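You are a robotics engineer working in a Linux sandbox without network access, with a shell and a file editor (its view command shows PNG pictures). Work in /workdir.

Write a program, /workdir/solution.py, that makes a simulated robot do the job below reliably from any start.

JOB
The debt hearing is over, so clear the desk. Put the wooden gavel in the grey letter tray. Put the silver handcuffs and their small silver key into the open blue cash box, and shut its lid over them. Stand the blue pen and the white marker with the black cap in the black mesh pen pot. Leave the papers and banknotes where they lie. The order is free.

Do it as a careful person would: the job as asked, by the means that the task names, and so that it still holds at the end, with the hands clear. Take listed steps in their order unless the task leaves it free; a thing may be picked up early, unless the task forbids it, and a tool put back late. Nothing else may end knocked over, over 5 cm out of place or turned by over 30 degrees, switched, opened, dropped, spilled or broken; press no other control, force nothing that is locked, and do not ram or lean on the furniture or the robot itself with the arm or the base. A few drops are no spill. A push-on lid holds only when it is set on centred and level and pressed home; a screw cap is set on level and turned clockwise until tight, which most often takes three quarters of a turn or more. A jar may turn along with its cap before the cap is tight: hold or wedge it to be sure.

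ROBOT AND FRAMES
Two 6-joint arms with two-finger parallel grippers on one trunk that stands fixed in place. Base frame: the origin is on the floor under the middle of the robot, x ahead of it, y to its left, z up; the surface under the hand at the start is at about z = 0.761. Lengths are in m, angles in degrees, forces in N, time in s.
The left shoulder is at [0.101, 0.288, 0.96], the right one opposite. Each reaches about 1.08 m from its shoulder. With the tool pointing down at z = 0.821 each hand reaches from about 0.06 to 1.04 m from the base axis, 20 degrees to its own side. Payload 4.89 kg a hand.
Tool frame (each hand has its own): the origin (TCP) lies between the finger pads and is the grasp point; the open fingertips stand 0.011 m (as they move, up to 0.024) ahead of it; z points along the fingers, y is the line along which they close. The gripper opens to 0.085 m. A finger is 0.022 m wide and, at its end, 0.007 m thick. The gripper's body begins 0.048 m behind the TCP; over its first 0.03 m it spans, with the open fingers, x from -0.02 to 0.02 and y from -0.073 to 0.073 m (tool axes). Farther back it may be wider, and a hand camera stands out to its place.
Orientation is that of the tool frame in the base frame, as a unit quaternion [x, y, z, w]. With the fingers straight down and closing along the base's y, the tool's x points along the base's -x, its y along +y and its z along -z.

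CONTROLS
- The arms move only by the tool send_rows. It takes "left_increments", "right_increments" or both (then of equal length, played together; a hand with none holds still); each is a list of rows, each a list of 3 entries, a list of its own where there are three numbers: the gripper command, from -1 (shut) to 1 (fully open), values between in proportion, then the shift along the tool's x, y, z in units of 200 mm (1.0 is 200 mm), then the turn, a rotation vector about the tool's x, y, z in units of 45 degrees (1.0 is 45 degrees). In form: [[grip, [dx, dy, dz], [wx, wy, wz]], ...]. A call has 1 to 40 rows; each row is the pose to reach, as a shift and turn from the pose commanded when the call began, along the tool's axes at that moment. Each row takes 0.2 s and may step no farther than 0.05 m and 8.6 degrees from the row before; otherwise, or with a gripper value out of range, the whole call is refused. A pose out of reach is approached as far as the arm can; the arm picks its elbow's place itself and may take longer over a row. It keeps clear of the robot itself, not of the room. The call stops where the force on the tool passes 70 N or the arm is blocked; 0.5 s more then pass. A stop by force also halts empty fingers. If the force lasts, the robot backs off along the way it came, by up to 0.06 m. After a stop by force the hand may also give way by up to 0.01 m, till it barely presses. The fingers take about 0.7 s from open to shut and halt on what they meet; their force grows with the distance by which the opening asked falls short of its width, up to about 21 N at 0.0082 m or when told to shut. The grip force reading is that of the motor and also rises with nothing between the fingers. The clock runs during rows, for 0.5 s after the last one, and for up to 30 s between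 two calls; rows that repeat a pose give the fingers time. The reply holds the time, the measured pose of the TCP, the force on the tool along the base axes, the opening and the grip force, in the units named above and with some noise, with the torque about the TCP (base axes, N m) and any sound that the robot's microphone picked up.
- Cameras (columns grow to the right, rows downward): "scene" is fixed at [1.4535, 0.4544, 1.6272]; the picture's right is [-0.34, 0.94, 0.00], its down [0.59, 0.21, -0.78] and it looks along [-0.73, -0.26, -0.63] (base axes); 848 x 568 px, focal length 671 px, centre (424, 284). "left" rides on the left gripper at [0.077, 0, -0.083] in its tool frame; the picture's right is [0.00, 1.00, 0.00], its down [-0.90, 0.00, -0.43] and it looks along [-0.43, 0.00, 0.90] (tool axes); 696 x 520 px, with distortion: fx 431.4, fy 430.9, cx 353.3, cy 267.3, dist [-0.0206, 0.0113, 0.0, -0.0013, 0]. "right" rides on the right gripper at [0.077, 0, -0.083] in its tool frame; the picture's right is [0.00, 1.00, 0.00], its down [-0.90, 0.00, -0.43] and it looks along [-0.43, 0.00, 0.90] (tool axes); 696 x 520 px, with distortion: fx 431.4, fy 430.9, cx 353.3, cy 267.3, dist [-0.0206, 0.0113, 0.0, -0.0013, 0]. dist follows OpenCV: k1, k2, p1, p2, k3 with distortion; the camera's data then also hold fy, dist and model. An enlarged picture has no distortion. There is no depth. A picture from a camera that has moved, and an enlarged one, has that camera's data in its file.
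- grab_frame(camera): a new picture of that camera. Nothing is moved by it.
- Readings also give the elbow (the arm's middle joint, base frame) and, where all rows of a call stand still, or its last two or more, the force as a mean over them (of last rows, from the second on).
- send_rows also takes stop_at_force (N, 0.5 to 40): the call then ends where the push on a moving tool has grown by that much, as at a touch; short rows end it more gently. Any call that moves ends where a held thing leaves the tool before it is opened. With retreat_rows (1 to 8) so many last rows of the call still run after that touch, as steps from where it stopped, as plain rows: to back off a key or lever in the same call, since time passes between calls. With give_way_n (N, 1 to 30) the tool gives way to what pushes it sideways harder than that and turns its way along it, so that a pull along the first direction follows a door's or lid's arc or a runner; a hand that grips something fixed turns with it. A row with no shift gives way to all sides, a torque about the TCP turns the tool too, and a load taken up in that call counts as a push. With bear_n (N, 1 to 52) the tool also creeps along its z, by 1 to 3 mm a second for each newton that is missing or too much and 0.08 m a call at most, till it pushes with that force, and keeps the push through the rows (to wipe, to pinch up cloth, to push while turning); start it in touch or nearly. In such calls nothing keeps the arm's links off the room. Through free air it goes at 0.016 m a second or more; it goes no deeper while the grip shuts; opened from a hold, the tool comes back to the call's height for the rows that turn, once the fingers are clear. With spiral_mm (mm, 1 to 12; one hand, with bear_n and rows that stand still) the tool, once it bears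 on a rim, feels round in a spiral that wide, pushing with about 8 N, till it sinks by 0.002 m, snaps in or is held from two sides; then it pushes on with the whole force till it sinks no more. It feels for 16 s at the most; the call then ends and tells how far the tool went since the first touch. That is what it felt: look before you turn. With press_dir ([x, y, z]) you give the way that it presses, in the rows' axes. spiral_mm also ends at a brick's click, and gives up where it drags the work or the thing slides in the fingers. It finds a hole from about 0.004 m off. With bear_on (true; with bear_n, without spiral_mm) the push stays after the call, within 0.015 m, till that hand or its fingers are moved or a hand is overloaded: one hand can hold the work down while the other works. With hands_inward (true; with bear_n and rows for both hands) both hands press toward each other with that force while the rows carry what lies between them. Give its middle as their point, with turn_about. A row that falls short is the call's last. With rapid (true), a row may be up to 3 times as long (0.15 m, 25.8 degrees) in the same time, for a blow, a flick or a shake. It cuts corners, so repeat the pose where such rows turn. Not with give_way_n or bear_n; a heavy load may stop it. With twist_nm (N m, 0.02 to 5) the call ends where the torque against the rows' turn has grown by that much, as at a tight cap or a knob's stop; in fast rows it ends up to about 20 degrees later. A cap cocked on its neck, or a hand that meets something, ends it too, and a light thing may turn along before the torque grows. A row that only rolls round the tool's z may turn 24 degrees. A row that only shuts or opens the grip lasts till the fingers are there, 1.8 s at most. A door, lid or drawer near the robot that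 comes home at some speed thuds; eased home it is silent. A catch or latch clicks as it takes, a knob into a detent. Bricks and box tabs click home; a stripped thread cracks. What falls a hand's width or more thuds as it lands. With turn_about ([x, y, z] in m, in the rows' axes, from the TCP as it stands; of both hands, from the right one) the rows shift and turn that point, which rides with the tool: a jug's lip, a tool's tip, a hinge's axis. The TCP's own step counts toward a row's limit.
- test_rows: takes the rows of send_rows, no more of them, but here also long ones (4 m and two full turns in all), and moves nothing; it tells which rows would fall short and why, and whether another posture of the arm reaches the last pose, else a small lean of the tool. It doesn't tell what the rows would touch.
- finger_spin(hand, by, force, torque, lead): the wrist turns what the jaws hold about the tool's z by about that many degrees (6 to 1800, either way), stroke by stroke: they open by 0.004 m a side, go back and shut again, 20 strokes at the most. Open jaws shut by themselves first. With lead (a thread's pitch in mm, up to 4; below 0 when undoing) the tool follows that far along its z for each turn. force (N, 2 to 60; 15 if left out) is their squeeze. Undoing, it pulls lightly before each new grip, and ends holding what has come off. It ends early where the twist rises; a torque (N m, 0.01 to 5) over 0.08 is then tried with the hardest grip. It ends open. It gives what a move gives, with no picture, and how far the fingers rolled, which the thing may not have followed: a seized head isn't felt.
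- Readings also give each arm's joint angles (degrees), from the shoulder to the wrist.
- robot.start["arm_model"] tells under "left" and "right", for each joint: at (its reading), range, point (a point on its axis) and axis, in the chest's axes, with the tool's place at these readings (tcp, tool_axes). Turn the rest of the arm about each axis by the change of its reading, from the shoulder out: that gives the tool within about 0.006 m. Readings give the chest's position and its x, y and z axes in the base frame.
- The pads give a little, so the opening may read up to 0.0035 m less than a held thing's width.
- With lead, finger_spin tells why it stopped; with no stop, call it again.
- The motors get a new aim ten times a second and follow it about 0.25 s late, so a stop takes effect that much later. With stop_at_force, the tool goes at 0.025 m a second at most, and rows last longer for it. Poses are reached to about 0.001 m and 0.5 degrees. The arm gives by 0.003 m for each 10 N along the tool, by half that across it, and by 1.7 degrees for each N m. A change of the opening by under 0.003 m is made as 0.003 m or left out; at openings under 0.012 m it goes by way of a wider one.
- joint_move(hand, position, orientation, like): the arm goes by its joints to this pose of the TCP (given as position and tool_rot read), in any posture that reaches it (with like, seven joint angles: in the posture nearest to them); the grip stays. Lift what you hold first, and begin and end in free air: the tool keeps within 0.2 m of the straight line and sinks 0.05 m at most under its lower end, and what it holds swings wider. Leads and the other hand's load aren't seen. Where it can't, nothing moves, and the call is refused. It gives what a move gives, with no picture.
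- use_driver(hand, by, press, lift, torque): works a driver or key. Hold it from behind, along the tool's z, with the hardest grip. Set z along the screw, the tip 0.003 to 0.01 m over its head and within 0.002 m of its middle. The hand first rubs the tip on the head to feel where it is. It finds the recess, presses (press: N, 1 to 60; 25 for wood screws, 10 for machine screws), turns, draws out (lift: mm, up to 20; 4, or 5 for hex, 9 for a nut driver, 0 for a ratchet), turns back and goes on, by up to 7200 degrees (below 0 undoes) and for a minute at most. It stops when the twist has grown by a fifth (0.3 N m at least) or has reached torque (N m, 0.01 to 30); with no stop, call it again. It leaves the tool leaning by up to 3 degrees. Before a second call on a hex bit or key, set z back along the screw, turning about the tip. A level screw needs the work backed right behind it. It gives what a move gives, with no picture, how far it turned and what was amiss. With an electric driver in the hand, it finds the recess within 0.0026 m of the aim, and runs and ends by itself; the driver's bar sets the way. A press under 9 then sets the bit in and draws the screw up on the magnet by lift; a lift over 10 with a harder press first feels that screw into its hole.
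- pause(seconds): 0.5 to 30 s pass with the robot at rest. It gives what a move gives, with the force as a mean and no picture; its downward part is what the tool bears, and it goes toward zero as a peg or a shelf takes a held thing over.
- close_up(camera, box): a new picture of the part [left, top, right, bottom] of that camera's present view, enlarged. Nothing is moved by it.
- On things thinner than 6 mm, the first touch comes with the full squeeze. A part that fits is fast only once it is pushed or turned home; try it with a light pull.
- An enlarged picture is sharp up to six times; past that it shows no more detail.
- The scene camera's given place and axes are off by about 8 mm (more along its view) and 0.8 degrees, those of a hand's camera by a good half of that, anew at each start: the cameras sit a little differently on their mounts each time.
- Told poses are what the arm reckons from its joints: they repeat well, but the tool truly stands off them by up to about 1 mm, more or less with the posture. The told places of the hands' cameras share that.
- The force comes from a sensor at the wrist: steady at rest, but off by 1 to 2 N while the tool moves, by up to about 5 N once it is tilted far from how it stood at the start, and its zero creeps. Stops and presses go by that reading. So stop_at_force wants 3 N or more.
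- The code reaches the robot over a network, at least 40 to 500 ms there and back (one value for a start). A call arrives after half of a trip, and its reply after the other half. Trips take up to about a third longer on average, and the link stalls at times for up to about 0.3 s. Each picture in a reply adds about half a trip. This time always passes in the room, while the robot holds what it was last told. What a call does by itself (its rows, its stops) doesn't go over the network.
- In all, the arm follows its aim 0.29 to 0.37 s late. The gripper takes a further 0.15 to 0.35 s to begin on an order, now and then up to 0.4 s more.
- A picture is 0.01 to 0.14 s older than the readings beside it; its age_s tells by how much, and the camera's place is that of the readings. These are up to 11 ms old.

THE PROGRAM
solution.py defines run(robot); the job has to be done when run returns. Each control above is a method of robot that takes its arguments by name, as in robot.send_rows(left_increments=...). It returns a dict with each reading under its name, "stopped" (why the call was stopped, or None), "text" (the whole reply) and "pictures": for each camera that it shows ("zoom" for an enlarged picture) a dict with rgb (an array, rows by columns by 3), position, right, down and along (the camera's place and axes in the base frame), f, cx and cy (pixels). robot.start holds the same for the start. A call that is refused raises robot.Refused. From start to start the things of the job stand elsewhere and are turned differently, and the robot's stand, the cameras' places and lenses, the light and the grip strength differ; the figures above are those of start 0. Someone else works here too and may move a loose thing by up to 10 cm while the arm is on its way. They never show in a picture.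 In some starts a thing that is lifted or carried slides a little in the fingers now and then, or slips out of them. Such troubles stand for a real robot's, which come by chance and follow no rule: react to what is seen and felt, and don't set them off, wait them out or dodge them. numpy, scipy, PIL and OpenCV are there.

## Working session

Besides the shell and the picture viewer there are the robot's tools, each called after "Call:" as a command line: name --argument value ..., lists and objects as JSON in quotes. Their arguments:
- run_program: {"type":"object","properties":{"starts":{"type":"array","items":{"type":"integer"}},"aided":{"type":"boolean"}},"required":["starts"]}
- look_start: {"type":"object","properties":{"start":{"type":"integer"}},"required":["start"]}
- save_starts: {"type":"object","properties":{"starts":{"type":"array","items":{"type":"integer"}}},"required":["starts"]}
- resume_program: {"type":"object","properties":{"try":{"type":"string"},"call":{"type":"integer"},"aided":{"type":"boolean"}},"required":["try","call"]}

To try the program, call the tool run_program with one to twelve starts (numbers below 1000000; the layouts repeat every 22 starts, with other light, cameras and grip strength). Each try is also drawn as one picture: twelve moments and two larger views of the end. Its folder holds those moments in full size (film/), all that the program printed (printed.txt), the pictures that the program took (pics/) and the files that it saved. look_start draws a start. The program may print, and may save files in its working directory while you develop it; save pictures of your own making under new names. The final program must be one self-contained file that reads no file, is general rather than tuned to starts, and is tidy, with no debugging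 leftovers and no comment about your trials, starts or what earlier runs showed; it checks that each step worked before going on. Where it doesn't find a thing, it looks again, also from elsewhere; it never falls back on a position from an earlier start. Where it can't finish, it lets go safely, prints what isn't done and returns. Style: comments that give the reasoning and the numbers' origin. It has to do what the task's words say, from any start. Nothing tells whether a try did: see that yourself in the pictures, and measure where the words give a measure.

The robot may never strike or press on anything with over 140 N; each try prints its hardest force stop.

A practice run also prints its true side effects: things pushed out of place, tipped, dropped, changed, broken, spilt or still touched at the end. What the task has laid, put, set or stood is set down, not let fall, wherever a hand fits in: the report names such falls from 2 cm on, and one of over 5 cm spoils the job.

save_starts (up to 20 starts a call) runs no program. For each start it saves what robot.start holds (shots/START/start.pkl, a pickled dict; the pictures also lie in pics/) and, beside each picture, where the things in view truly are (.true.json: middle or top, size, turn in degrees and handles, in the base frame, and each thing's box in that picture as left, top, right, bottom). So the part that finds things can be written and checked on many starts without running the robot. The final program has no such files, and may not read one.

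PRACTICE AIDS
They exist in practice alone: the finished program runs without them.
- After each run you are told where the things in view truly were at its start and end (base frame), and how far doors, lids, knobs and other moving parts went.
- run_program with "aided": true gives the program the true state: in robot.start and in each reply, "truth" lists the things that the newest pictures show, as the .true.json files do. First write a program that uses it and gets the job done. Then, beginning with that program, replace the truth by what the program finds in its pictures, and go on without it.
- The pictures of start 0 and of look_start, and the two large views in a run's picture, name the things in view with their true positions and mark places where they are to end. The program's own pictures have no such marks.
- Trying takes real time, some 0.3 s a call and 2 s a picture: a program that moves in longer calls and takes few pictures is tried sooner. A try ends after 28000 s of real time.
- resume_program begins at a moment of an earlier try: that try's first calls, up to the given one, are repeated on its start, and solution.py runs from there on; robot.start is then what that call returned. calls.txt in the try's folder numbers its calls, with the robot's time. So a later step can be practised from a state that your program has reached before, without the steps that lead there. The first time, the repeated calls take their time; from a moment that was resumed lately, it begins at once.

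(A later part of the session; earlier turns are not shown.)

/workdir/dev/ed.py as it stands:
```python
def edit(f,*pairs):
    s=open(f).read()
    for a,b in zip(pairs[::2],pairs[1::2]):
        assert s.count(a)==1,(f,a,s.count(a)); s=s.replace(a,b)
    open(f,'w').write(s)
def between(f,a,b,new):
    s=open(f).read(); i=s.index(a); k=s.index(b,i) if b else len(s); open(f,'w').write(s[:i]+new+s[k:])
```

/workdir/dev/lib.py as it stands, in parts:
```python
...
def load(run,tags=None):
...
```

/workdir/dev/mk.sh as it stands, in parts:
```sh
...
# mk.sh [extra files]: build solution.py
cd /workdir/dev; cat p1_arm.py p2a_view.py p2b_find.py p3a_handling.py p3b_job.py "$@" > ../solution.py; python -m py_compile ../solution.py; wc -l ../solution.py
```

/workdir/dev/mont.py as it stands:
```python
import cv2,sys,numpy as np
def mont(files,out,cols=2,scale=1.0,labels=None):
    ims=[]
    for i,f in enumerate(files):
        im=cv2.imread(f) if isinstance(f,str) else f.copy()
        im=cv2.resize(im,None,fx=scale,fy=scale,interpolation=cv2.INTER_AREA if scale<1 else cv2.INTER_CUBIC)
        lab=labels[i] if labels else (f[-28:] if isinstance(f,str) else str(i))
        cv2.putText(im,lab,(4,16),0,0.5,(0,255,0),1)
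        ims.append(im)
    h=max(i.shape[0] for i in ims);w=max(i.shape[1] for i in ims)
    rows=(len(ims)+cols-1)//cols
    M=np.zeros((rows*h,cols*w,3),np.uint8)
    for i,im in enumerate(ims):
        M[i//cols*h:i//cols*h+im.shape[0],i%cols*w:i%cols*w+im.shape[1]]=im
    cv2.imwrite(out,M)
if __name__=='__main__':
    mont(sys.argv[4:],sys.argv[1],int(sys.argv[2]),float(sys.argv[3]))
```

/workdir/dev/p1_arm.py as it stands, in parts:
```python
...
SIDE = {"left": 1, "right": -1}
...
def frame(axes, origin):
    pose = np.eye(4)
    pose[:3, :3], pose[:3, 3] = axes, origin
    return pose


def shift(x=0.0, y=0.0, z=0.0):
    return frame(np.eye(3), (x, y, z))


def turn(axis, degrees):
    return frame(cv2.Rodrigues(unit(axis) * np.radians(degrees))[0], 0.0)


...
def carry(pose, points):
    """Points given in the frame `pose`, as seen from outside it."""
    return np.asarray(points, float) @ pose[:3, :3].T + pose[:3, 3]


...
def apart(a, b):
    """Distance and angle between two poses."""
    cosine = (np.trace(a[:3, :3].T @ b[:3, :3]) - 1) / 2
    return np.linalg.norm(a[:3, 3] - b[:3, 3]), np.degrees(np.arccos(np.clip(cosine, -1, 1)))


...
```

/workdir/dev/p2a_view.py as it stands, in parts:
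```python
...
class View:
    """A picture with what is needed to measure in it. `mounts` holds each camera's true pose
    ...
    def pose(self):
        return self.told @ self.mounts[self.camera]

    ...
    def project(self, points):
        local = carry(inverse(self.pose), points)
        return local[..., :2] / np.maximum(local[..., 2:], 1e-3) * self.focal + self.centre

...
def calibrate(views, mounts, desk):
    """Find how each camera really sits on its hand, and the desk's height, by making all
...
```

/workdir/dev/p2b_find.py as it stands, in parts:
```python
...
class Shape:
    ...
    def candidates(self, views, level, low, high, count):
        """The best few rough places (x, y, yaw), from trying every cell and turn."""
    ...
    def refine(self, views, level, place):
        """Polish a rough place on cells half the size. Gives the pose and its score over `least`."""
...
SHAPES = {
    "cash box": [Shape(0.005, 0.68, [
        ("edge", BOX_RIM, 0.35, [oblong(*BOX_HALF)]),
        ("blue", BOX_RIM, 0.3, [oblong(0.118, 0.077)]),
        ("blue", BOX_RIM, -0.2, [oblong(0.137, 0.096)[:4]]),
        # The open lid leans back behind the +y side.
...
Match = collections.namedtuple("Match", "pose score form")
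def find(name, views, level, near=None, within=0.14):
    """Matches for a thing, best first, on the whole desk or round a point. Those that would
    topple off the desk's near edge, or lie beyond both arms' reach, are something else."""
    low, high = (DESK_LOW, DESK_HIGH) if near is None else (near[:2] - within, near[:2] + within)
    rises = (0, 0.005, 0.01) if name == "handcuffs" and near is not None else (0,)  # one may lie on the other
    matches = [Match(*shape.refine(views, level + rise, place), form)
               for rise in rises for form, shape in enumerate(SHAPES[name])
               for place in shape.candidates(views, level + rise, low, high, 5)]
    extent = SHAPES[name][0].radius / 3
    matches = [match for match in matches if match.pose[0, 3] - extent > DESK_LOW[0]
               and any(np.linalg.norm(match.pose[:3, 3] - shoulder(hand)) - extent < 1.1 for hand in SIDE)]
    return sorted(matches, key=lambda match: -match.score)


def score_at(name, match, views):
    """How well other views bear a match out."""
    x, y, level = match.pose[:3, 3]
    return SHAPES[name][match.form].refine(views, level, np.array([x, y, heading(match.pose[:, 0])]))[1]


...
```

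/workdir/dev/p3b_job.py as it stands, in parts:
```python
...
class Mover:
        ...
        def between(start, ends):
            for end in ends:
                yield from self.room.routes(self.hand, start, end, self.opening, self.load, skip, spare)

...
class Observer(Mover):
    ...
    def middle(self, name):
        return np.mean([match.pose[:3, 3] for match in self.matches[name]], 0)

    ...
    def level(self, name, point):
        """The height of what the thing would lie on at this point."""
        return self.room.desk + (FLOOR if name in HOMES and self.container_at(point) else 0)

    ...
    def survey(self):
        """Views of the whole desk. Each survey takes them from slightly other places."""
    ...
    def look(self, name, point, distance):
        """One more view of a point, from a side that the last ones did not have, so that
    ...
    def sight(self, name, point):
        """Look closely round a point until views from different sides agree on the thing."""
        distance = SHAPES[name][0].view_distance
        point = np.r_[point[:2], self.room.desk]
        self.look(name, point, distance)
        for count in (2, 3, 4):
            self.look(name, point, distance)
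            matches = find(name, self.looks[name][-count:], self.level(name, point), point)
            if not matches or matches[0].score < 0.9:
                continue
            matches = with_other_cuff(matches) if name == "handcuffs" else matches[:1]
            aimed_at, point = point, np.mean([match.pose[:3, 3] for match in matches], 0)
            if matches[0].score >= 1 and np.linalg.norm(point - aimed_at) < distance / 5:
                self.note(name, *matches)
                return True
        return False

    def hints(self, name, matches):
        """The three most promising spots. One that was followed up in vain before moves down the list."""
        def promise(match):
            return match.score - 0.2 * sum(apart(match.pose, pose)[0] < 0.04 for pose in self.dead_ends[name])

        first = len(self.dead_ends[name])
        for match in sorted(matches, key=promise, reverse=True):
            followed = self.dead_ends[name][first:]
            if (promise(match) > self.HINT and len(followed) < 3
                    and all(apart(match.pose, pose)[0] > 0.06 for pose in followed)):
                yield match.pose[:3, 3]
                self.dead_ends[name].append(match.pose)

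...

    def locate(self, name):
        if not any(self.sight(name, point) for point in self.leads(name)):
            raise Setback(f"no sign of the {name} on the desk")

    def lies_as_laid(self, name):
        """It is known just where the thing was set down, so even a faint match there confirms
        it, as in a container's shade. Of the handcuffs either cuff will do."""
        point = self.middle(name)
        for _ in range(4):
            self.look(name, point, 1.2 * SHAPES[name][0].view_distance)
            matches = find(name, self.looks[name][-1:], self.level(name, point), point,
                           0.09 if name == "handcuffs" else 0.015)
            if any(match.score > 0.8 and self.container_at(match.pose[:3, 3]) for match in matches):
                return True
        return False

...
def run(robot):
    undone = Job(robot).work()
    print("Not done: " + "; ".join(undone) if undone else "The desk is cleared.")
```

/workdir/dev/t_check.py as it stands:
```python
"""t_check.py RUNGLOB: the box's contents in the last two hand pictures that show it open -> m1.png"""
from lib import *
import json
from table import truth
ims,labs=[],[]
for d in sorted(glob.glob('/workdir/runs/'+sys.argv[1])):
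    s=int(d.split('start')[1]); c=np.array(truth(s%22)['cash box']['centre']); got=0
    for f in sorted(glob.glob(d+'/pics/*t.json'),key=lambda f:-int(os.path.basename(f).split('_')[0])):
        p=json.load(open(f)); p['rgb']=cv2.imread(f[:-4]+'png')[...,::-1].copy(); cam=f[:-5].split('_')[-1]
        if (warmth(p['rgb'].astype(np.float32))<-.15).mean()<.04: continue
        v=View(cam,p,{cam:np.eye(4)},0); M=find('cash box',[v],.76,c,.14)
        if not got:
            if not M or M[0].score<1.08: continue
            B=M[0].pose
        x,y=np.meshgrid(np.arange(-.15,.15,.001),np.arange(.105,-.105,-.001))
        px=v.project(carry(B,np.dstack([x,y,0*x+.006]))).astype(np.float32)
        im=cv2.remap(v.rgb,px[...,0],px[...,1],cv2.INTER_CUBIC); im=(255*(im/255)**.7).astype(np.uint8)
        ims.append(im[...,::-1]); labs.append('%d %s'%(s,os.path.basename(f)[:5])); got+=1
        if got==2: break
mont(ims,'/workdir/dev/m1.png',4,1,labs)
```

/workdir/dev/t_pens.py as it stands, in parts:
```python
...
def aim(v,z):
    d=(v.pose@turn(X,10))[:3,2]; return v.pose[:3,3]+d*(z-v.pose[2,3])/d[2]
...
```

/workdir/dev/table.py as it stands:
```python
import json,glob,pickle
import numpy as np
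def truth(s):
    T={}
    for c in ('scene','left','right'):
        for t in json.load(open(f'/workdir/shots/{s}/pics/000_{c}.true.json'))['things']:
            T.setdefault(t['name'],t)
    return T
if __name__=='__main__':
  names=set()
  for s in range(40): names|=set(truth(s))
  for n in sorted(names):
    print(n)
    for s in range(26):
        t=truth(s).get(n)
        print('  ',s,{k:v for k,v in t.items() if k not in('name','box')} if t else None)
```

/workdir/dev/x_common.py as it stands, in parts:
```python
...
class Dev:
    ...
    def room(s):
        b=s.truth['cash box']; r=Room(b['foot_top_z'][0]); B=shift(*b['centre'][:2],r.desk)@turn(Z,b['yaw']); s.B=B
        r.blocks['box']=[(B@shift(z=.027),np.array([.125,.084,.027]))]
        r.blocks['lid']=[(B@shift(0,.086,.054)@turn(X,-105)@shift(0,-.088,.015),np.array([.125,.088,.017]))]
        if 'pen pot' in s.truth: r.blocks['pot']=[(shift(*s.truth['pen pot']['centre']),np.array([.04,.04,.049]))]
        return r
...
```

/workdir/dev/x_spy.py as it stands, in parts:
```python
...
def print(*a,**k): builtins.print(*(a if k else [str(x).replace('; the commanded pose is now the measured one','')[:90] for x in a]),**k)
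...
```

```bash
cd /workdir/dev; cmp ../solution.py old/v2.py; python t_check.py '025_*'
```

```text
(no output)
```

View /workdir/dev/m1.png

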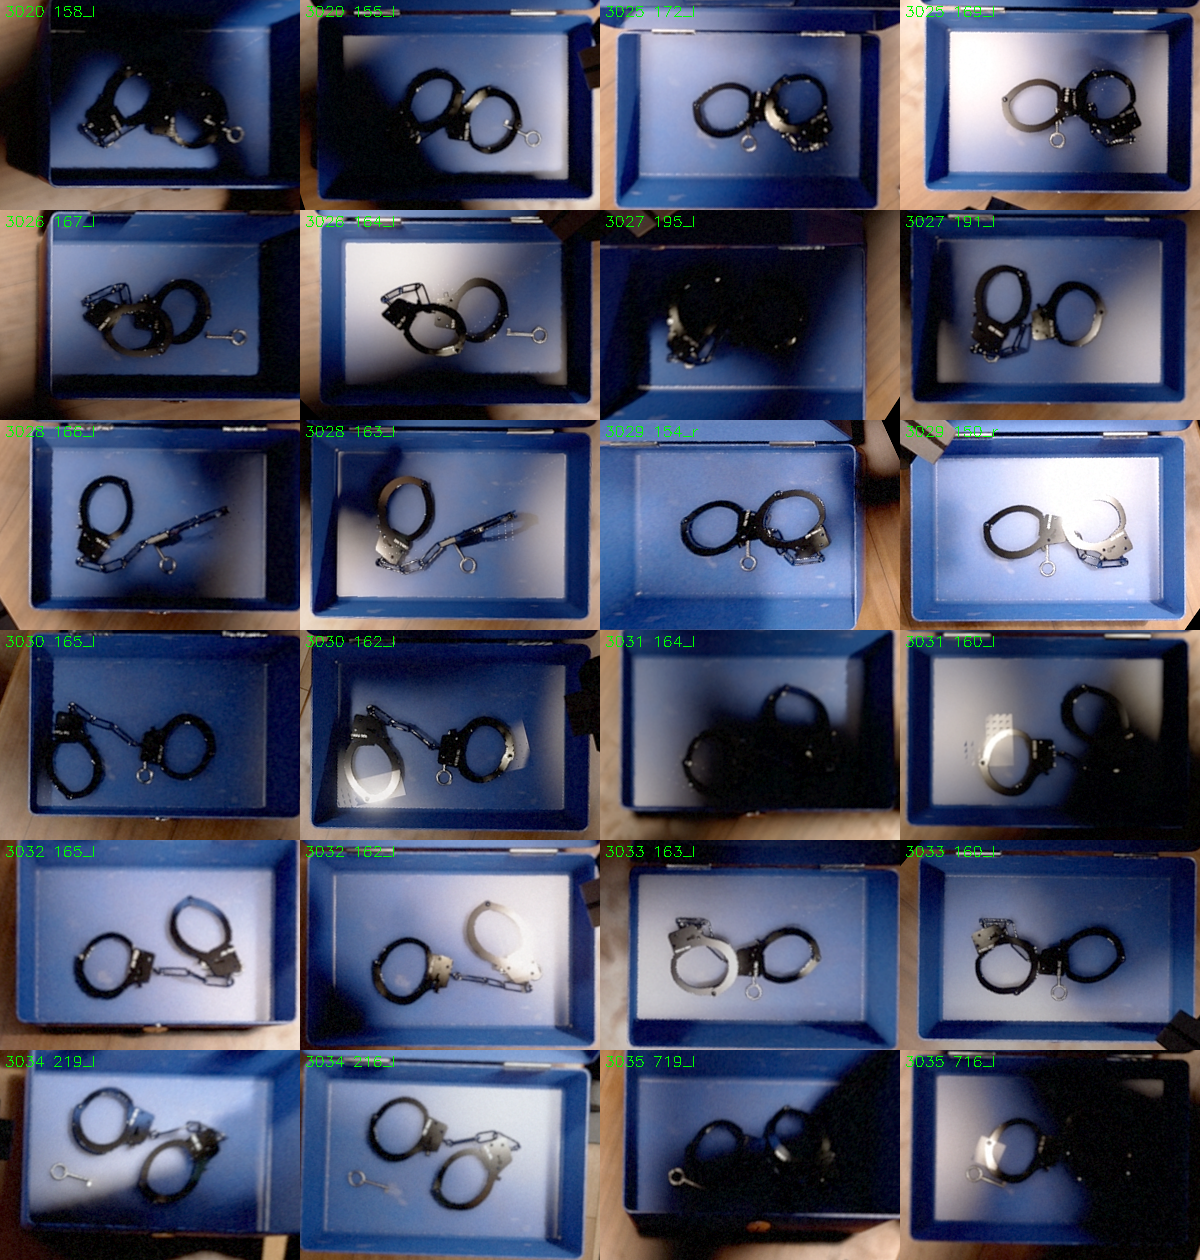

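```bash
cd /workdir/dev; cat > t_check2.py <<'E'
"""t_check2.py RUN...: every hand picture aimed into the box, flattened -> m1.png"""
from lib import *
import json
from table import truth
ims,labs=[],[]
for a in sys.argv[1:]:
    d='/workdir/runs/'+a; s=int(d.split('start')[1]); t=truth(s%22)['cash box']; B=shift(*t['centre'][:2],t['centre'][2]-.026)@turn(Z,t['yaw']); row=[]
    for f in sorted(glob.glob(d+'/pics/*t.json'))[12:]:
        p=json.load(open(f)); p['rgb']=cv2.imread(f[:-4]+'png')[...,::-1].copy(); cam=f[:-5].split('_')[-1]
        v=View(cam,p,{cam:np.eye(4)},0); dd=(v.pose@turn(X,10))[:3,2]; aim=v.pose[:3,3]+dd*(B[2,3]-v.pose[2,3])/dd[2]
        if np.linalg.norm(aim-B[:3,3])>.13: continue
        x,y=np.meshgrid(np.arange(-.15,.15,.001),np.arange(.105,-.105,-.001))
        px=v.project(carry(B,np.dstack([x,y,0*x+.006]))).astype(np.float32)
        im=cv2.remap(v.rgb,px[...,0],px[...,1],cv2.INTER_CUBIC); im=(255*(im/255)**.6).astype(np.uint8)
        ims.append(im[...,::-1]); labs.append('%d %s'%(s,os.path.basename(f)[:5]))
mont(ims,'/workdir/dev/m1.png',4,1,labs)
E
python t_check2.py 025_start3027 025_start3031 025_start3032
```

```text
(no output)
```

View /workdir/dev/m1.png

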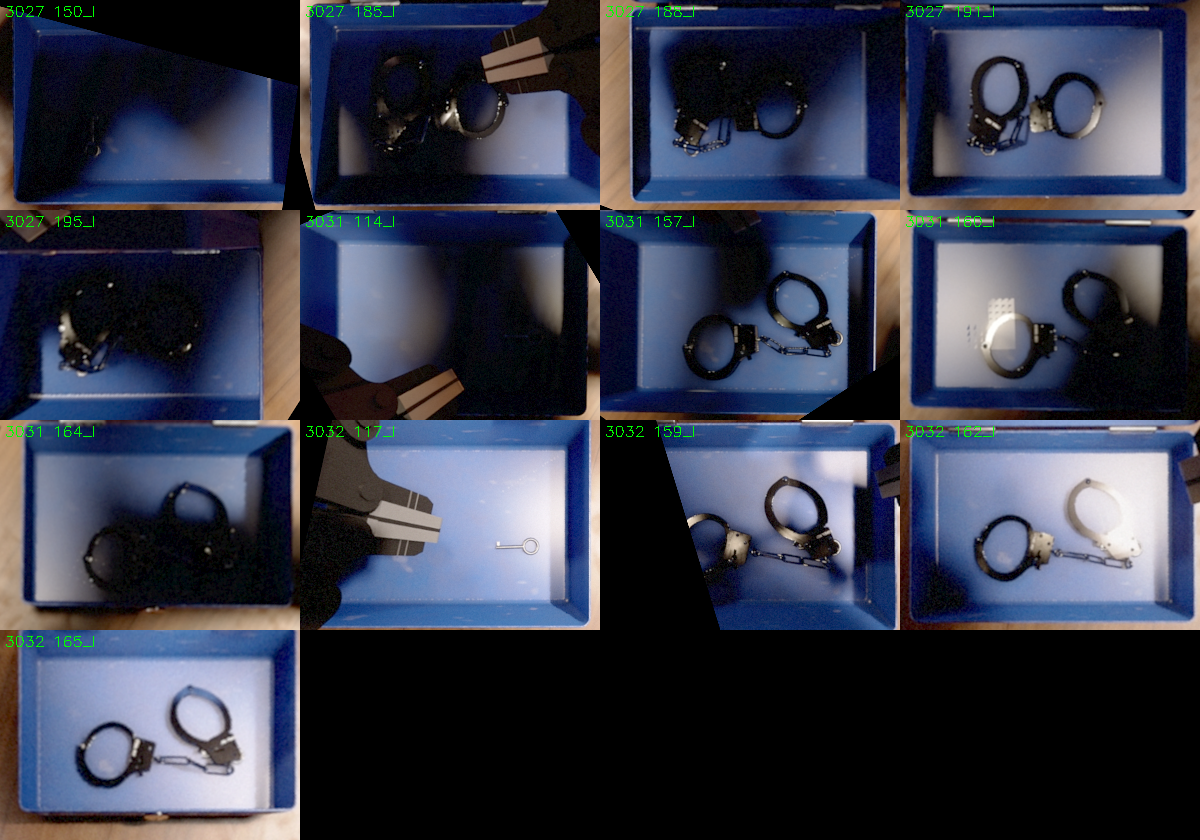

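```bash
cd /workdir/dev; python - <<'E'
from lib import *
import json
from table import truth
ims=[];labs=[]
for s,n,c in ((3031,157,(.08,-.022)),(3027,191,(-.06,-.04)),(3027,150,(-.055,-.035))):
    f=glob.glob('/workdir/runs/025_start%d/pics/%03d_*.json'%(s,n))[0]; t=truth(s%22)['cash box']; B=shift(*t['centre'][:2],t['centre'][2]-.026)@turn(Z,t['yaw'])
    p=json.load(open(f)); p['rgb']=cv2.imread(f[:-4]+'png')[...,::-1].copy(); v=View('left',p,{'left':np.eye(4)},0)
    x,y=np.meshgrid(np.arange(-.04,.04,.00025)+c[0],np.arange(.04,-.04,-.00025)+c[1])
    px=v.project(carry(B,np.dstack([x,y,0*x+.006]))).astype(np.float32)
    im=cv2.remap(v.rgb,px[...,0],px[...,1],cv2.INTER_CUBIC); ims.append((255*(im/255)**.6).astype(np.uint8)[...,::-1]); labs.append('%d %d'%(s,n))
mont(ims,'/workdir/dev/m1.png',3,1,labs)
for s,lo,hi in ((3035,80,700),(3025,75,135)):
  o=[]
  for f in sorted(glob.glob('/workdir/runs/025_start%d/pics/*.json'%s)):
    n=int(os.path.basename(f)[:3])
    if not lo<n<hi: continue
    p=json.load(open(f)); cam=f[:-5].split('_')[-1]
    if cam=='scene': o.append('%d:S'%n); continue
    P=frame(np.column_stack([p[a] for a in ('right','down','along')]),p['position']); d=(P@turn(X,10))[:3,2]; a=P[:3,3]+d*(.753-P[2,3])/d[2]
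    o.append('%d%s:%d,%d^%d'%(n,cam[0],*np.round(a[:2]*100),round((P[2,3]-.753)*100)))
  print(' '.join(o))
E
sed -n 66,112p ../runs/025_start3025/calls.txt | awk '{printf "%s:%s:%s ",$1,$2,substr($4,1,4)}'
```

```text
83r:49,-39^39 87r:49,-39^32 90r:52,6^21 93r:52,6^17 101:S 102l:49,11^18 115l:37,15^21 119l:37,15^26 122l:42,11^17 127:S 128l:37,16^18 142l:55,55^22 145l:55,55^22 148l:55,55^34 151l:55,55^29 155l:55,55^54 158l:55,55^47 161l:84,67^20 165l:84,67^26 168l:84,67^20 171l:84,67^26 175l:30,49^52 178l:32,23^52 181l:44,-6^47 184l:87,-1^41 187l:76,40^47 193r:30,-49^52 196r:32,-23^52 199r:44,7^47 203r:87,1^41 206r:76,-40^47 210r:39,-12^26 213r:39,-12^34 216r:39,-12^27 219r:39,-12^26 223r:88,-26^21 226r:88,-26^17 229r:88,-26^22 232r:88,-26^34 236r:21,17^21 239r:21,16^17 242r:21,17^17 245r:20,17^26 252l:55,55^22 255l:55,55^22 258l:55,55^34 261l:55,55^29 264l:55,55^54 268l:55,55^47 271l:36,48^52 274l:38,23^52 277l:50,-7^47 280l:93,-2^41 283l:82,40^47 289r:36,-48^52 292r:38,-22^52 295r:50,7^47 298r:93,2^41 301r:82,-40^47 305r:43,-11^34 308r:43,-12^26 311r:44,-11^34 314r:43,-12^26 317r:36,-21^26 320r:36,-21^26 324r:36,-21^35 327r:36,-21^26 330r:37,-15^29 333r:37,-15^29 336r:38,-15^34 340r:37,-15^29 347l:55,56^22 350l:55,55^22 353l:55,55^34 356l:55,55^29 359l:55,55^54 362l:55,55^47 366l:76,70^21 369l:76,70^26 372l:76,70^26 375l:72,56^20 378l:36,34^22 381l:36,35^26 384l:36,35^34 387l:36,35^29 391l:28,44^52 394l:30,18^52 397l:43,-11^47 400l:85,-7^41 403l:74,36^47 408r:28,-44^52 411r:30,-19^52 414r:42,12^47 418r:85,6^41 421r:74,-35^47 426l:49,64^25 429l:50,64^17 432l:50,64^34 435l:50,64^22 438l:86,45^21 442l:86,45^26 445l:86,45^26 448l:86,45^17 453r:62,-59^21 456r:62,-59^17 459r:48,-49^26 463r:61,-36^27 468l:50,64^17 471l:49,64^26 474l:50,64^34 477l:50,64^29 481l:42,-17^22 484l:42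,-17^26 487l:42,-17^29 490l:42,-17^26 497r:35,-30^34 500r:35,-30^26 503r:35,-30^29 507r:35,-30^29 514l:55,55^22 517l:55,55^22 521l:55,55^34 524l:55,55^29 527l:55,55^54 530l:55,55^47 535l:35,41^52 538l:37,16^52 541l:50,-14^47 544l:92,-9^41 547l:81,33^47 552r:35,-42^52 555r:37,-15^52 558r:49,14^47 561r:92,9^41 564r:81,-33^47 571l:57,47^29 574l:57,47^22 577l:57,47^17 580l:57,47^29 585r:24,-32^26 588r:24,-32^26 591r:24,-32^21 594r:25,-32^17 598r:46,-37^29 601r:46,-37^21 604r:39,-31^30 607r:39,-31^27 613l:55,55^22 616l:55,55^22 619l:55,55^34 622l:55,55^29 625l:55,55^54 629l:55,55^36 632l:33,55^29 635l:33,55^29 638l:33,55^26 641l:33,55^34 644l:53,24^21 647l:53,24^17 650l:53,24^26 653l:53,24^26 656l:71,56^21 659l:71,56^26 663:S 664l:77,55^18 673:S 681l:48,55^25 684l:87,9^22 687l:87,8^19 690l:88,3^28 694:S 695l:83,7^16
83r:36,-49^39 86r:36,-49^48 90r:61,7^21 93r:61,7^26 98:S 99r:66,4^18 111:S 122l:56,26^25 125l:83,9^22 129l:83,9^18 132l:84,4^21
66:143.0:send 67:143.2:grab 68:143.8:test 69:146.8:send 70:146.9:grab 71:147.5:test 72:151.3:send 73:151.5:grab 74:151.9:test 75:154.9:send 76:155.1:grab 77:157.1:send 78:157.2:test 79:160.9:send 80:161.1:grab 81:161.8:grab 82:162.8:send 83:165.1:send 84:167.2:send 85:168.2:send 86:169.8:send 87:171.6:send 88:172.0:test 89:180.0:send 90:183.2:send 91:183.3:grab 92:190.2:send 93:192.7:send 94:194.3:send 95:196.5:send 96:196.7:test 97:205.3:send 98:205.6:test 99:210.6:send 100:210.8:grab 101:211.2:test 102:214.2:send 103:214.4:grab 104:214.8:test 105:218.0:send 106:218.2:grab 107:221.7:test 108:226.3:send 109:226.5:grab 110:232.1:test 111:238.0:send 112:240.2:send 
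```

View /workdir/dev/m1.png

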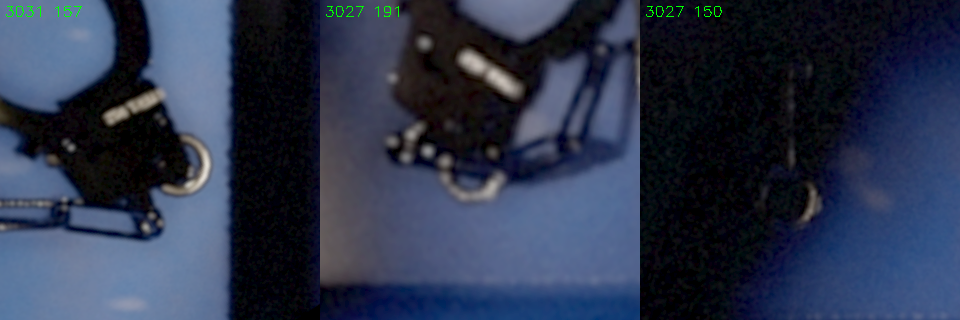

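```bash
cd /workdir/dev; cat > t_3035.py <<'E'
from lib import *
import json
d='/workdir/runs/025_start3035/pics/'
m={c:np.eye(4) for c in (*SIDE,'scene')}
def V(n,op=0):
    f=glob.glob(d+'%03d_*t.json'%n)[0]; p=json.load(open(f)); p['rgb']=cv2.imread(f[:-4]+'png')[...,::-1].copy(); cam=f[:-5].split('_')[-1]
    return View(cam,p,m,op)
vs=[V(n) for n in (7,11,14,18,21,28,32,35,39,42) if glob.glob(d+'%03d_*t.json'%n)]
vs=[V(int(os.path.basename(f)[:3])) for f in sorted(glob.glob(d+'*t.json'))[2:12]]
z=calibrate(vs,m,.761); print(z)
b=lambda M:[(round(float(x.score),2),*x.pose[:2,3].round(2).tolist()) for x in M[:4]]
K=find('key',[V(656),V(659)],z,np.array([.71,.56,z]))[0]; print(b([K]))
for ns in ((155,158),(264,268),(359,362),(527,530),(625,629),(187,),(283,),(403,),(547,),(366,369,372),(366,369,372,375),(375,)):
    v=[V(k) for k in ns]; print(ns,round(score_at('key',K,v),2),[round(float(score_at('key',K,[x])),2) for x in v],b(find('key',v,z,np.array([.55,.55,z]),.32)))
ims=[];labs=[]
for n in (155,158,264,268,359,362,527,530,625,629,187,283,403,547,375,656,659,366):
    v=V(n); c=v.project(K.pose[:3,3]); im=v.rgb[...,::-1].copy(); cv2.circle(im,tuple(c.astype(int)),40,(0,255,0),1); ims.append(im); labs.append(str(n))
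mont(ims,'/workdir/dev/m1.png',5,.45,labs)
E
python t_3035.py
```

```text
0.7518341170110525
[(1.04, 0.71, 0.56)]
(155, 158) 0.48 [0.89, 0.58] [(0.77, 0.83, 0.7), (0.74, 0.82, 0.65), (0.74, 0.83, 0.66), (0.72, 0.83, 0.69)]
(264, 268) 0.52 [0.86, 0.52] [(0.66, 0.75, 0.33), (0.57, 0.79, 0.32), (0.4, 0.77, 0.33), (0.37, 0.76, 0.33)]
(359, 362) 0.34 [0.51, 0.53] [(0.9, 0.76, 0.68), (0.87, 0.76, 0.68), (0.76, 0.36, 0.35), (0.65, 0.53, 0.24)]
(527, 530) 0.37 [0.54, 0.53] [(0.81, 0.84, 0.68), (0.7, 0.76, 0.68), (0.68, 0.83, 0.66), (0.67, 0.83, 0.7)]
(625, 629) 0.7 [0.37, 0.95] [(0.71, 0.71, 0.56), (0.69, 0.34, 0.55), (0.69, 0.33, 0.55), (0.64, 0.35, 0.56)]
(187,) 0.27 [0.27] [(0.73, 0.86, 0.45), (0.69, 0.44, 0.4), (0.66, 0.45, 0.41), (0.65, 0.5, 0.43)]
(283,) 0.74 [0.74] [(0.71, 0.56, 0.48), (0.67, 0.71, 0.57), (0.63, 0.79, 0.32), (0.52, 0.8, 0.32)]
(403,) 0.0 [0.0] [(0.93, 0.5, 0.64), (0.92, 0.49, 0.65), (0.76, 0.85, 0.41), (0.71, 0.86, 0.45)]
(547,) 0.66 [0.66] [(0.76, 0.85, 0.46), (0.67, 0.85, 0.43), (0.63, 0.53, 0.54), (0.51, 0.77, 0.33)]
(366, 369, 372) 1.33 [0.0, -0.02, 1.33] [(1.33, 0.71, 0.56), (0.95, 0.7, 0.55), (0.76, 0.69, 0.57), (0.72, 0.71, 0.57)]
(366, 369, 372, 375) 0.75 [0.0, -0.02, 1.33, 1.15] [(0.73, 0.71, 0.56), (0.48, 0.78, 0.8), (0.46, 0.56, 0.48), (0.46, 0.77, 0.81)]
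(375,) 1.15 [1.15] [(1.16, 0.71, 0.56), (1.02, 0.7, 0.55), (0.63, 0.78, 0.46), (0.57, 0.7, 0.52)]
```

View /workdir/dev/m1.png

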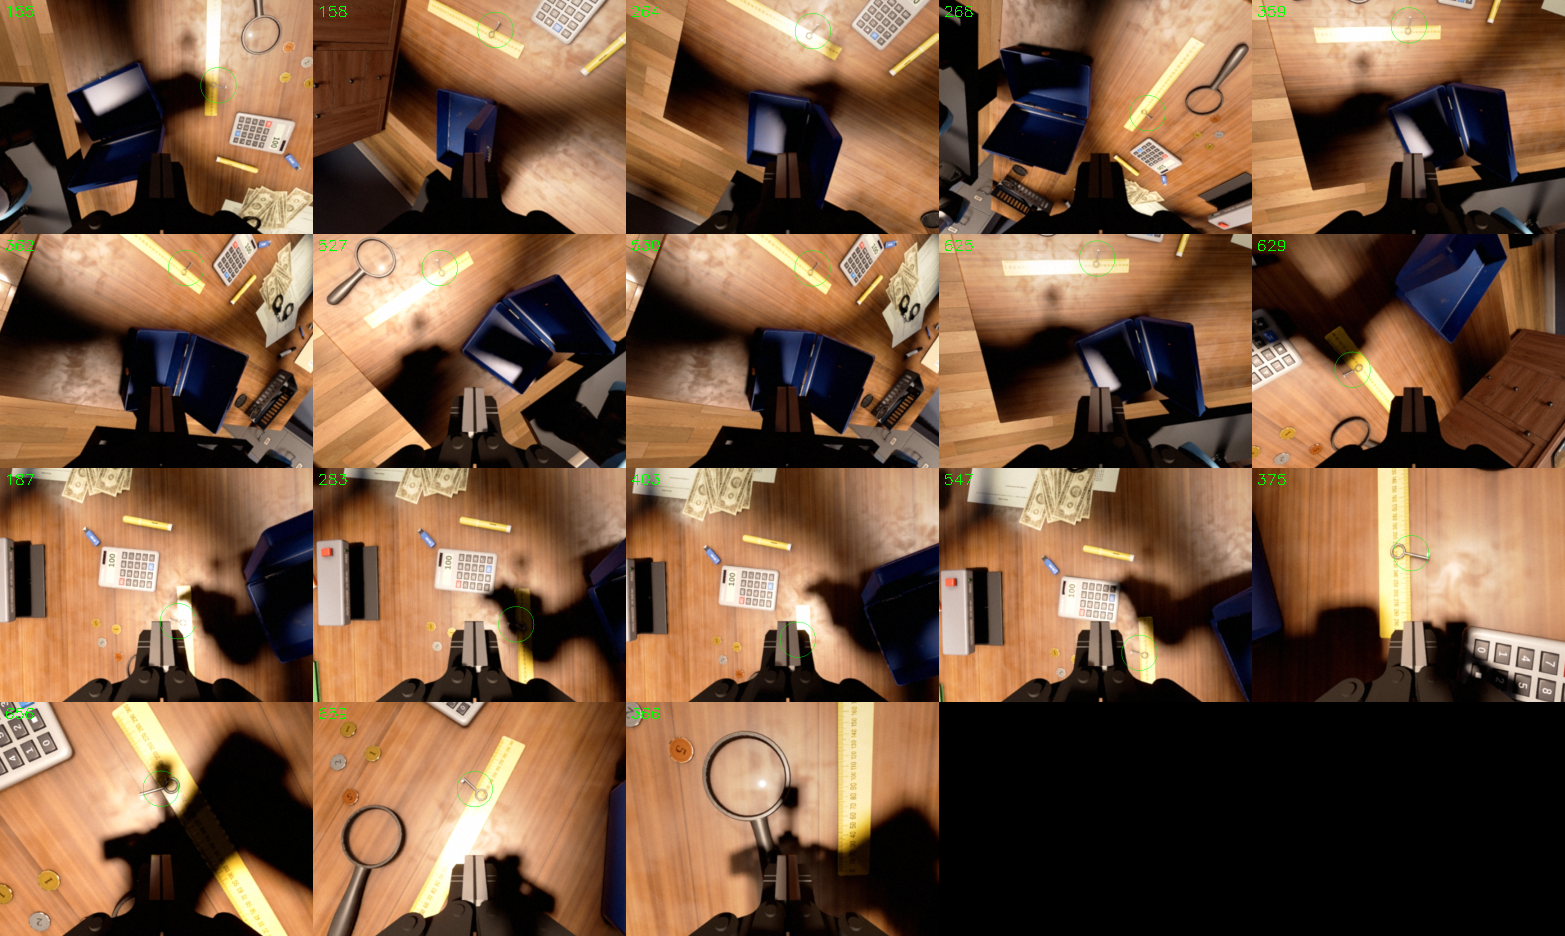

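```bash
cd /workdir/dev; python - <<'E'
from ed import *
edit('p2b_find.py','''    rises = (0, 0.005, 0.01) if name == "handcuffs" and near is not None else (0,)  # one may lie on the other
''','''    # One cuff may lie on the other, and a key that has slipped on a ruler or a coin.
    rises = {"handcuffs": (0, 0.005, 0.01), "key": (0, 0.003, 0.006)}.get(name, (0,))
''','''for rise in rises for form''','''for rise in (rises[:1] if near is None else rises) for form''')
between('p3b_job.py','    def hints(self','    def locate(self','''    def hints(self, name, views, near=None):
        """The three most promising spots in the views taken together, and then three from single
        views: glare or something tall may spoil most views of a thing that one shows plainly.
        A spot that was followed up in vain before moves down the list."""
        def promise(match):
            return match.score - 0.2 * sum(apart(match.pose, pose)[0] < 0.04 for pose in self.dead_ends[name])

        followed = []
        for groups, limit in (([views], 3), ([[view] for view in views], 6)):
            matches = [match for group in groups for match in find(name, group, self.room.desk, near, 0.32)]
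            for match in sorted(matches, key=promise, reverse=True):
                if (promise(match) > self.HINT and len(followed) < limit
                        and all(apart(match.pose, pose)[0] > 0.06 for pose in followed)):
                    yield match.pose[:3, 3]
                    followed.append(match.pose)
                    self.dead_ends[name].append(match.pose)

    def leads(self, name):
        """Where to look for a thing: where it last was, round there, and then anywhere."""
        if name in self.matches:
            last = np.r_[self.middle(name)[:2], self.room.desk]
            yield last
            for _ in range(2):
                self.look(name, last, 0.44)
            yield from self.hints(name, self.looks[name][-2:], last)
        yield from self.hints(name, self.survey())

''')
E
sed -n '/def hints/,/def lies_as_laid/p' p3b_job.py | tail -22; python t_3035.py
```

```text
            for match in sorted(matches, key=promise, reverse=True):
                if (promise(match) > self.HINT and len(followed) < limit
                        and all(apart(match.pose, pose)[0] > 0.06 for pose in followed)):
                    yield match.pose[:3, 3]
                    followed.append(match.pose)
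                    self.dead_ends[name].append(match.pose)

    def leads(self, name):
        """Where to look for a thing: where it last was, round there, and then anywhere."""
        if name in self.matches:
            last = np.r_[self.middle(name)[:2], self.room.desk]
            yield last
            for _ in range(2):
                self.look(name, last, 0.44)
            yield from self.hints(name, self.looks[name][-2:], last)
        yield from self.hints(name, self.survey())

    def locate(self, name):
        if not any(self.sight(name, point) for point in self.leads(name)):
            raise Setback(f"no sign of the {name} on the desk")

    def lies_as_laid(self, name):
0.7518341170110525
[(1.04, 0.71, 0.56)]
(155, 158) 0.48 [0.89, 0.58] [(0.77, 0.83, 0.7), (0.76, 0.83, 0.7), (0.76, 0.83, 0.71), (0.74, 0.83, 0.66)]
(264, 268) 0.52 [0.86, 0.52] [(0.7, 0.71, 0.56), (0.66, 0.75, 0.33), (0.65, 0.75, 0.33), (0.62, 0.71, 0.56)]
(359, 362) 0.34 [0.51, 0.53] [(0.91, 0.76, 0.69), (0.9, 0.75, 0.68), (0.9, 0.76, 0.68), (0.9, 0.76, 0.68)]
(527, 530) 0.37 [0.54, 0.53] [(0.82, 0.84, 0.68), (0.82, 0.84, 0.68), (0.81, 0.84, 0.68), (0.77, 0.83, 0.71)]
(625, 629) 0.7 [0.37, 0.95] [(0.91, 0.31, 0.54), (0.91, 0.31, 0.54), (0.8, 0.24, 0.5), (0.79, 0.23, 0.5)]
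(187,) 0.27 [0.27] [(0.75, 0.85, 0.45), (0.73, 0.86, 0.45), (0.71, 0.45, 0.41), (0.69, 0.44, 0.4)]
(283,) 0.74 [0.74] [(0.74, 0.85, 0.45), (0.73, 0.56, 0.48), (0.72, 0.56, 0.48), (0.71, 0.56, 0.48)]
(403,) 0.0 [0.0] [(0.94, 0.49, 0.64), (0.93, 0.5, 0.64), (0.93, 0.5, 0.64), (0.92, 0.5, 0.64)]
(547,) 0.66 [0.66] [(0.79, 0.85, 0.43), (0.76, 0.85, 0.46), (0.75, 0.85, 0.46), (0.75, 0.85, 0.45)]
(366, 369, 372) 1.33 [0.0, -0.02, 1.33] [(1.33, 0.71, 0.56), (1.32, 0.71, 0.56), (1.3, 0.71, 0.56), (0.96, 0.7, 0.55)]
(366, 369, 372, 375) 0.75 [0.0, -0.02, 1.33, 1.15] [(1.06, 0.71, 0.56), (1.05, 0.71, 0.56), (0.87, 0.7, 0.55), (0.73, 0.71, 0.56)]
(375,) 1.15 [1.15] [(1.16, 0.71, 0.56), (1.13, 0.71, 0.56), (1.11, 0.71, 0.56), (1.02, 0.7, 0.55)]
```

```bash
cd /workdir/dev; python - <<'E'
from ed import *
edit('p2b_find.py','''    # One cuff may lie on the other, and a key that has slipped on a ruler or a coin.
    rises = {"handcuffs": (0, 0.005, 0.01), "key": (0, 0.003, 0.006)}.get(name, (0,))
    matches = [Match(*shape.refine(views, level + rise, place), form)
               for rise in (rises[:1] if near is None else rises) for form, shape in enumerate(SHAPES[name])
               for place in shape.candidates(views, level + rise, low, high, 5)]
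''','''    matches = [Match(*shape.refine(views, level, place), form) for form, shape in enumerate(SHAPES[name])
               for place in shape.candidates(views, level, low, high, 5)]
''','''def score_at(''','''def find_closely(name, views, level, near, within=0.14):
    """Close views agree only at a thing's true height, and one cuff may lie on the other,
    or a key that has slipped on a ruler or a coin."""
    rises = {"handcuffs": (0, 0.005, 0.01), "key": (0, 0.004)}.get(name, (0,))
    return sorted((match for rise in rises for match in find(name, views, level + rise, near, within)),
                  key=lambda match: -match.score)


def score_at(''')
edit('p3b_job.py','matches = find(name, self.looks[name][-count:]','matches = find_closely(name, self.looks[name][-count:]',
'''find(name, self.looks[name][-1:], self.level(name, point), point,
                           0.09''','''find_closely(name, self.looks[name][-1:], self.level(name, point), point,
                                   0.09''')
E
cat > t_keys.py <<'E'
from lib import *
from t_pens import aim
from multiprocessing import Pool
import json
def one(run):
    out=[]; L,z=load(run); L=[l for l in L if 'view' in l and l['tag'] not in('start','survey') and l['read'][l['hand']+'_gripper_width']<.002]
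    for a,b in zip(L,L[1:]):
        p,q=aim(a['view'],z),aim(b['view'],z)
        if np.linalg.norm(p-q)>.04 or 'handcuff key' not in b['truth']: continue
        c=np.array(b['truth']['handcuff key']['centre']); M=find_closely('key',[a['view'],b['view']],z,q,.06)
        for kind in (0,1):
            ms=[m for m in M if (np.linalg.norm((m.pose[:3,3]-c)[:2])<.008 if kind else np.linalg.norm((m.pose[:3,3]-c)[:2])>.035)]
            lo=[m for m in ms if m.pose[2,3]<z+.001]
            if ms and lo: out.append((kind,round(float(ms[0].score),2),round(float(lo[0].score),2),round(float(np.linalg.norm((ms[0].pose-lo[0].pose)[:2,3])*1000),1),run[-4:],b['n'],b['tag'],round(float(c[2]-z),3)))
    return out
if __name__=='__main__':
    R=sum(Pool(2).map(one,[r for g in sys.argv[1:] for r in sorted(glob.glob('/workdir/runs/'+g))],1),[])
    print('false',len(R),sorted([r[1:7] for r in R if not r[0]])[::-1][:12])
    T=[r for r in R if r[0] and r[6]=='key' and r[7]<.004]; print('true on desk',len(T),'raised wins:',[r[1:6] for r in T if r[1]>r[2]])
    f='/workdir/runs/025_start3031/pics/114_left.json'; p=json.load(open(f)); p['rgb']=cv2.imread(f[:-4]+'png')[...,::-1].copy(); v=View('left',p,{'left':np.eye(4)},0); q=aim(v,.757)
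    print([[round(float(max([m.score for m in find_closely('key',[v],.761,q+(x,y,0),.015)],default=0)),2) for x in (-.04,0,.04)] for y in (-.04,0,.04)])
    c=v.project(q); cv2.imwrite('m1.png',cv2.resize((255*np.clip(cv2.getRectSubPix(v.rgb,(200,200),tuple(map(float,c)))/40,0,1)).astype(np.uint8)[...,::-1],None,fx=2,fy=2))
E
time python t_keys.py '017*' '018*' '019*' '020*' '023*'
```

```text
false 1868 [(1.0, 1.0, 0.0, 't234', 172, 'handcuffs'), (0.94, 0.94, 0.0, 't234', 154, 'handcuffs'), (0.93, 0.89, 2.5, '1019', 346, 'gavel'), (0.92, 0.92, 0.0, '1024', 912, 'gavel'), (0.9, 0.9, 0.0, '1014', 177, 'lid'), (0.89, 0.89, 0.0, 't237', 162, 'lid'), (0.89, 0.87, 3.3, 't234', 151, 'handcuffs'), (0.89, 0.86, 0.8, '1027', 263, 'marker'), (0.89, 0.65, 84.5, '1014', 165, 'handcuffs'), (0.88, 0.78, 2.3, '1014', 174, 'lid'), (0.88, 0.67, 43.6, '1022', 253, 'handcuffs'), (0.87, 0.87, 0.0, '1021', 752, 'handcuffs')]
true on desk 89 raised wins: [(1.32, 1.3, 0.7, 'rt52', 75), (0.47, 0.37, 10.8, '1015', 93), (1.08, 1.07, 2.7, '1015', 105), (0.47, 0.45, 9.1, '1021', 105), (1.44, 1.43, 0.4, '1027', 89), (1.32, 1.26, 1.2, '1029', 377), (1.31, 1.28, 1.5, '1029', 392), (1.35, 1.33, 1.2, '1029', 407)]
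[[0.61, 0.24, 0.2], [0.57, 1.14, 0.28], [0.34, 0.29, 0.21]]
real	2m31.940s
user	4m46.788s
sys	0m5.030s
```

View /workdir/dev/m1.png

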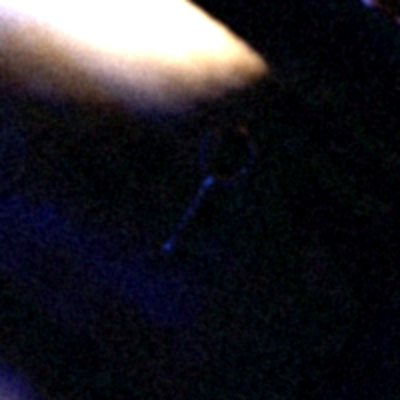

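```bash
cd /workdir/dev; python - <<'E'
from ed import *
between('p2b_find.py','def find_closely','def score_at','''def find_closely(name, views, level, near, within=0.14):
    """Close views agree only at a thing's true height. One cuff may lie on the other, and a key
    that does not show on the level may have slipped onto a ruler or a coin."""
    matches = find(name, views, level, near, within)
    if name == "handcuffs" or all(match.score < 1 for match in matches):
        for rise in {"handcuffs": (0.005, 0.01), "key": (0.004,)}.get(name, ()):
            matches += find(name, views, level + rise, near, within)
    return sorted(matches, key=lambda match: -match.score)


''')
E
cat >> t_3035.py <<'E'
print(b(find_closely('key',[V(k) for k in (366,369,372,375)],z,K.pose[:3,3])))
E
python t_3035.py | tail -1; python t_dry.py 0.003 1 6 11 2>&1 | tail -2; cat > ../solution.py <<'E'
def run(robot):
    print(robot.start["text"][:1500])
E
sed -n '/^class Arms/,$p' p1_arm.py
```

```text
[(1.07, 0.71, 0.56), (0.83, 0.7, 0.55), (0.73, 0.71, 0.56), (0.68, 0.73, 0.56)]
0.003 1 6 gl kl hl(f2 p0>12 pull0) Ll mr pr 422s 17s
0.003 1 11 gr kr hr(f0 p0>36 pull0) Ll mr pr 435s 11s
class Arms:
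    """Turns lists of poses into rows and keeps the latest readings."""

    ROW_TIME, MOST_ROWS = 0.2, 40
    FAST = 0.22  # m/s; a row may step 0.05 m, that is 0.25 m/s
    METRES_PER_DEGREE = 0.05 / 8.6  # the two row limits, to weigh turns against shifts

    def __init__(self, robot):
        self.robot = robot
        self.readings = robot.start
        self.asked = {hand: self.opening(hand) for hand in SIDE}
        self.clicks = 0

    def pose(self, hand):
        axes = Rotation.from_quat(self.readings[hand + "_tool_rot"]).as_matrix()
        return frame(axes, self.readings[hand + "_position"])

    def opening(self, hand):
        return min(self.readings[hand + "_gripper_width"], FULL_OPENING)

    def rows(self, hand, poses):
        grip = float(np.clip(2 * self.asked[hand] / FULL_OPENING - 1, -1, 1))
        rows, before = [], np.zeros(3)
        for step in inverse(self.pose(hand)) @ np.array(poses):
            vector = Rotation.from_matrix(step[:3, :3]).as_rotvec(degrees=True)
            if np.linalg.norm(vector - before) > 180:  # past a half turn, keep counting the same way
                vector -= 360 * unit(vector)
            rows.append([grip, (step[:3, 3] / 0.2).tolist(), (vector / 45).tolist()])
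            before = vector
        return {hand + "_increments": rows}

    def send(self, hand, poses, **options):
        """Play one pose a row. Gives the reason if the robot stopped on the way."""
        while len(poses):
            count = len(list(itertools.takewhile(lambda pose: apart(poses[0], pose)[1] < 150,
                                                 poses[:self.MOST_ROWS])))
            self.readings = self.robot.send_rows(**self.rows(hand, poses[:count]), **options)
            self.clicks += "click" in str(self.readings.get("heard"))
            if self.readings["stopped"]:
                return self.readings["stopped"]
            poses = poses[count:]
        return None

    def paced(self, path, speed):
        """One pose a row along the path, easing in and out so that nothing held is flung."""
        steps = [max(way, angle * self.METRES_PER_DEGREE, 1e-6)
                 for way, angle in map(apart, path, path[1:])]
        marks = np.r_[0, np.cumsum(steps)]
        ease = 3 if speed > 0.06 else 1
        count = int(marks[-1] / (speed * self.ROW_TIME)) + ease
        pace = np.minimum(np.minimum(np.arange(count), np.arange(count)[::-1]) + 1, ease)
        places = np.interp(np.cumsum(pace) / pace.sum() * marks[-1], marks, np.arange(len(path)))
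        indices = np.minimum(places.astype(int), len(path) - 2)
        return [blend(path[i], path[i + 1], place - i) for i, place in zip(indices, places)]

    def follow(self, hand, legs, speed=FAST, **options):
        """Move along the legs, slowing between them because the lagging arm cuts corners."""
        poses = [self.pose(hand)]
        for leg in legs:
            poses += self.paced([poses[-1], *leg], speed)
        return self.send(hand, poses[1:], **options)

    def reaches(self, hand, path):
        """Ask the robot, which also knows its own body, whether it can follow the path."""
        picks = np.unique(np.linspace(0, len(path) - 1, 24).astype(int))
        reply = self.robot.test_rows(**self.rows(hand, [path[i] for i in picks]))
        return "fall short" not in reply["text"]

    def grip(self, hand, opening):
        self.asked[hand] = opening
        return self.send(hand, [self.pose(hand)] * 2)
```

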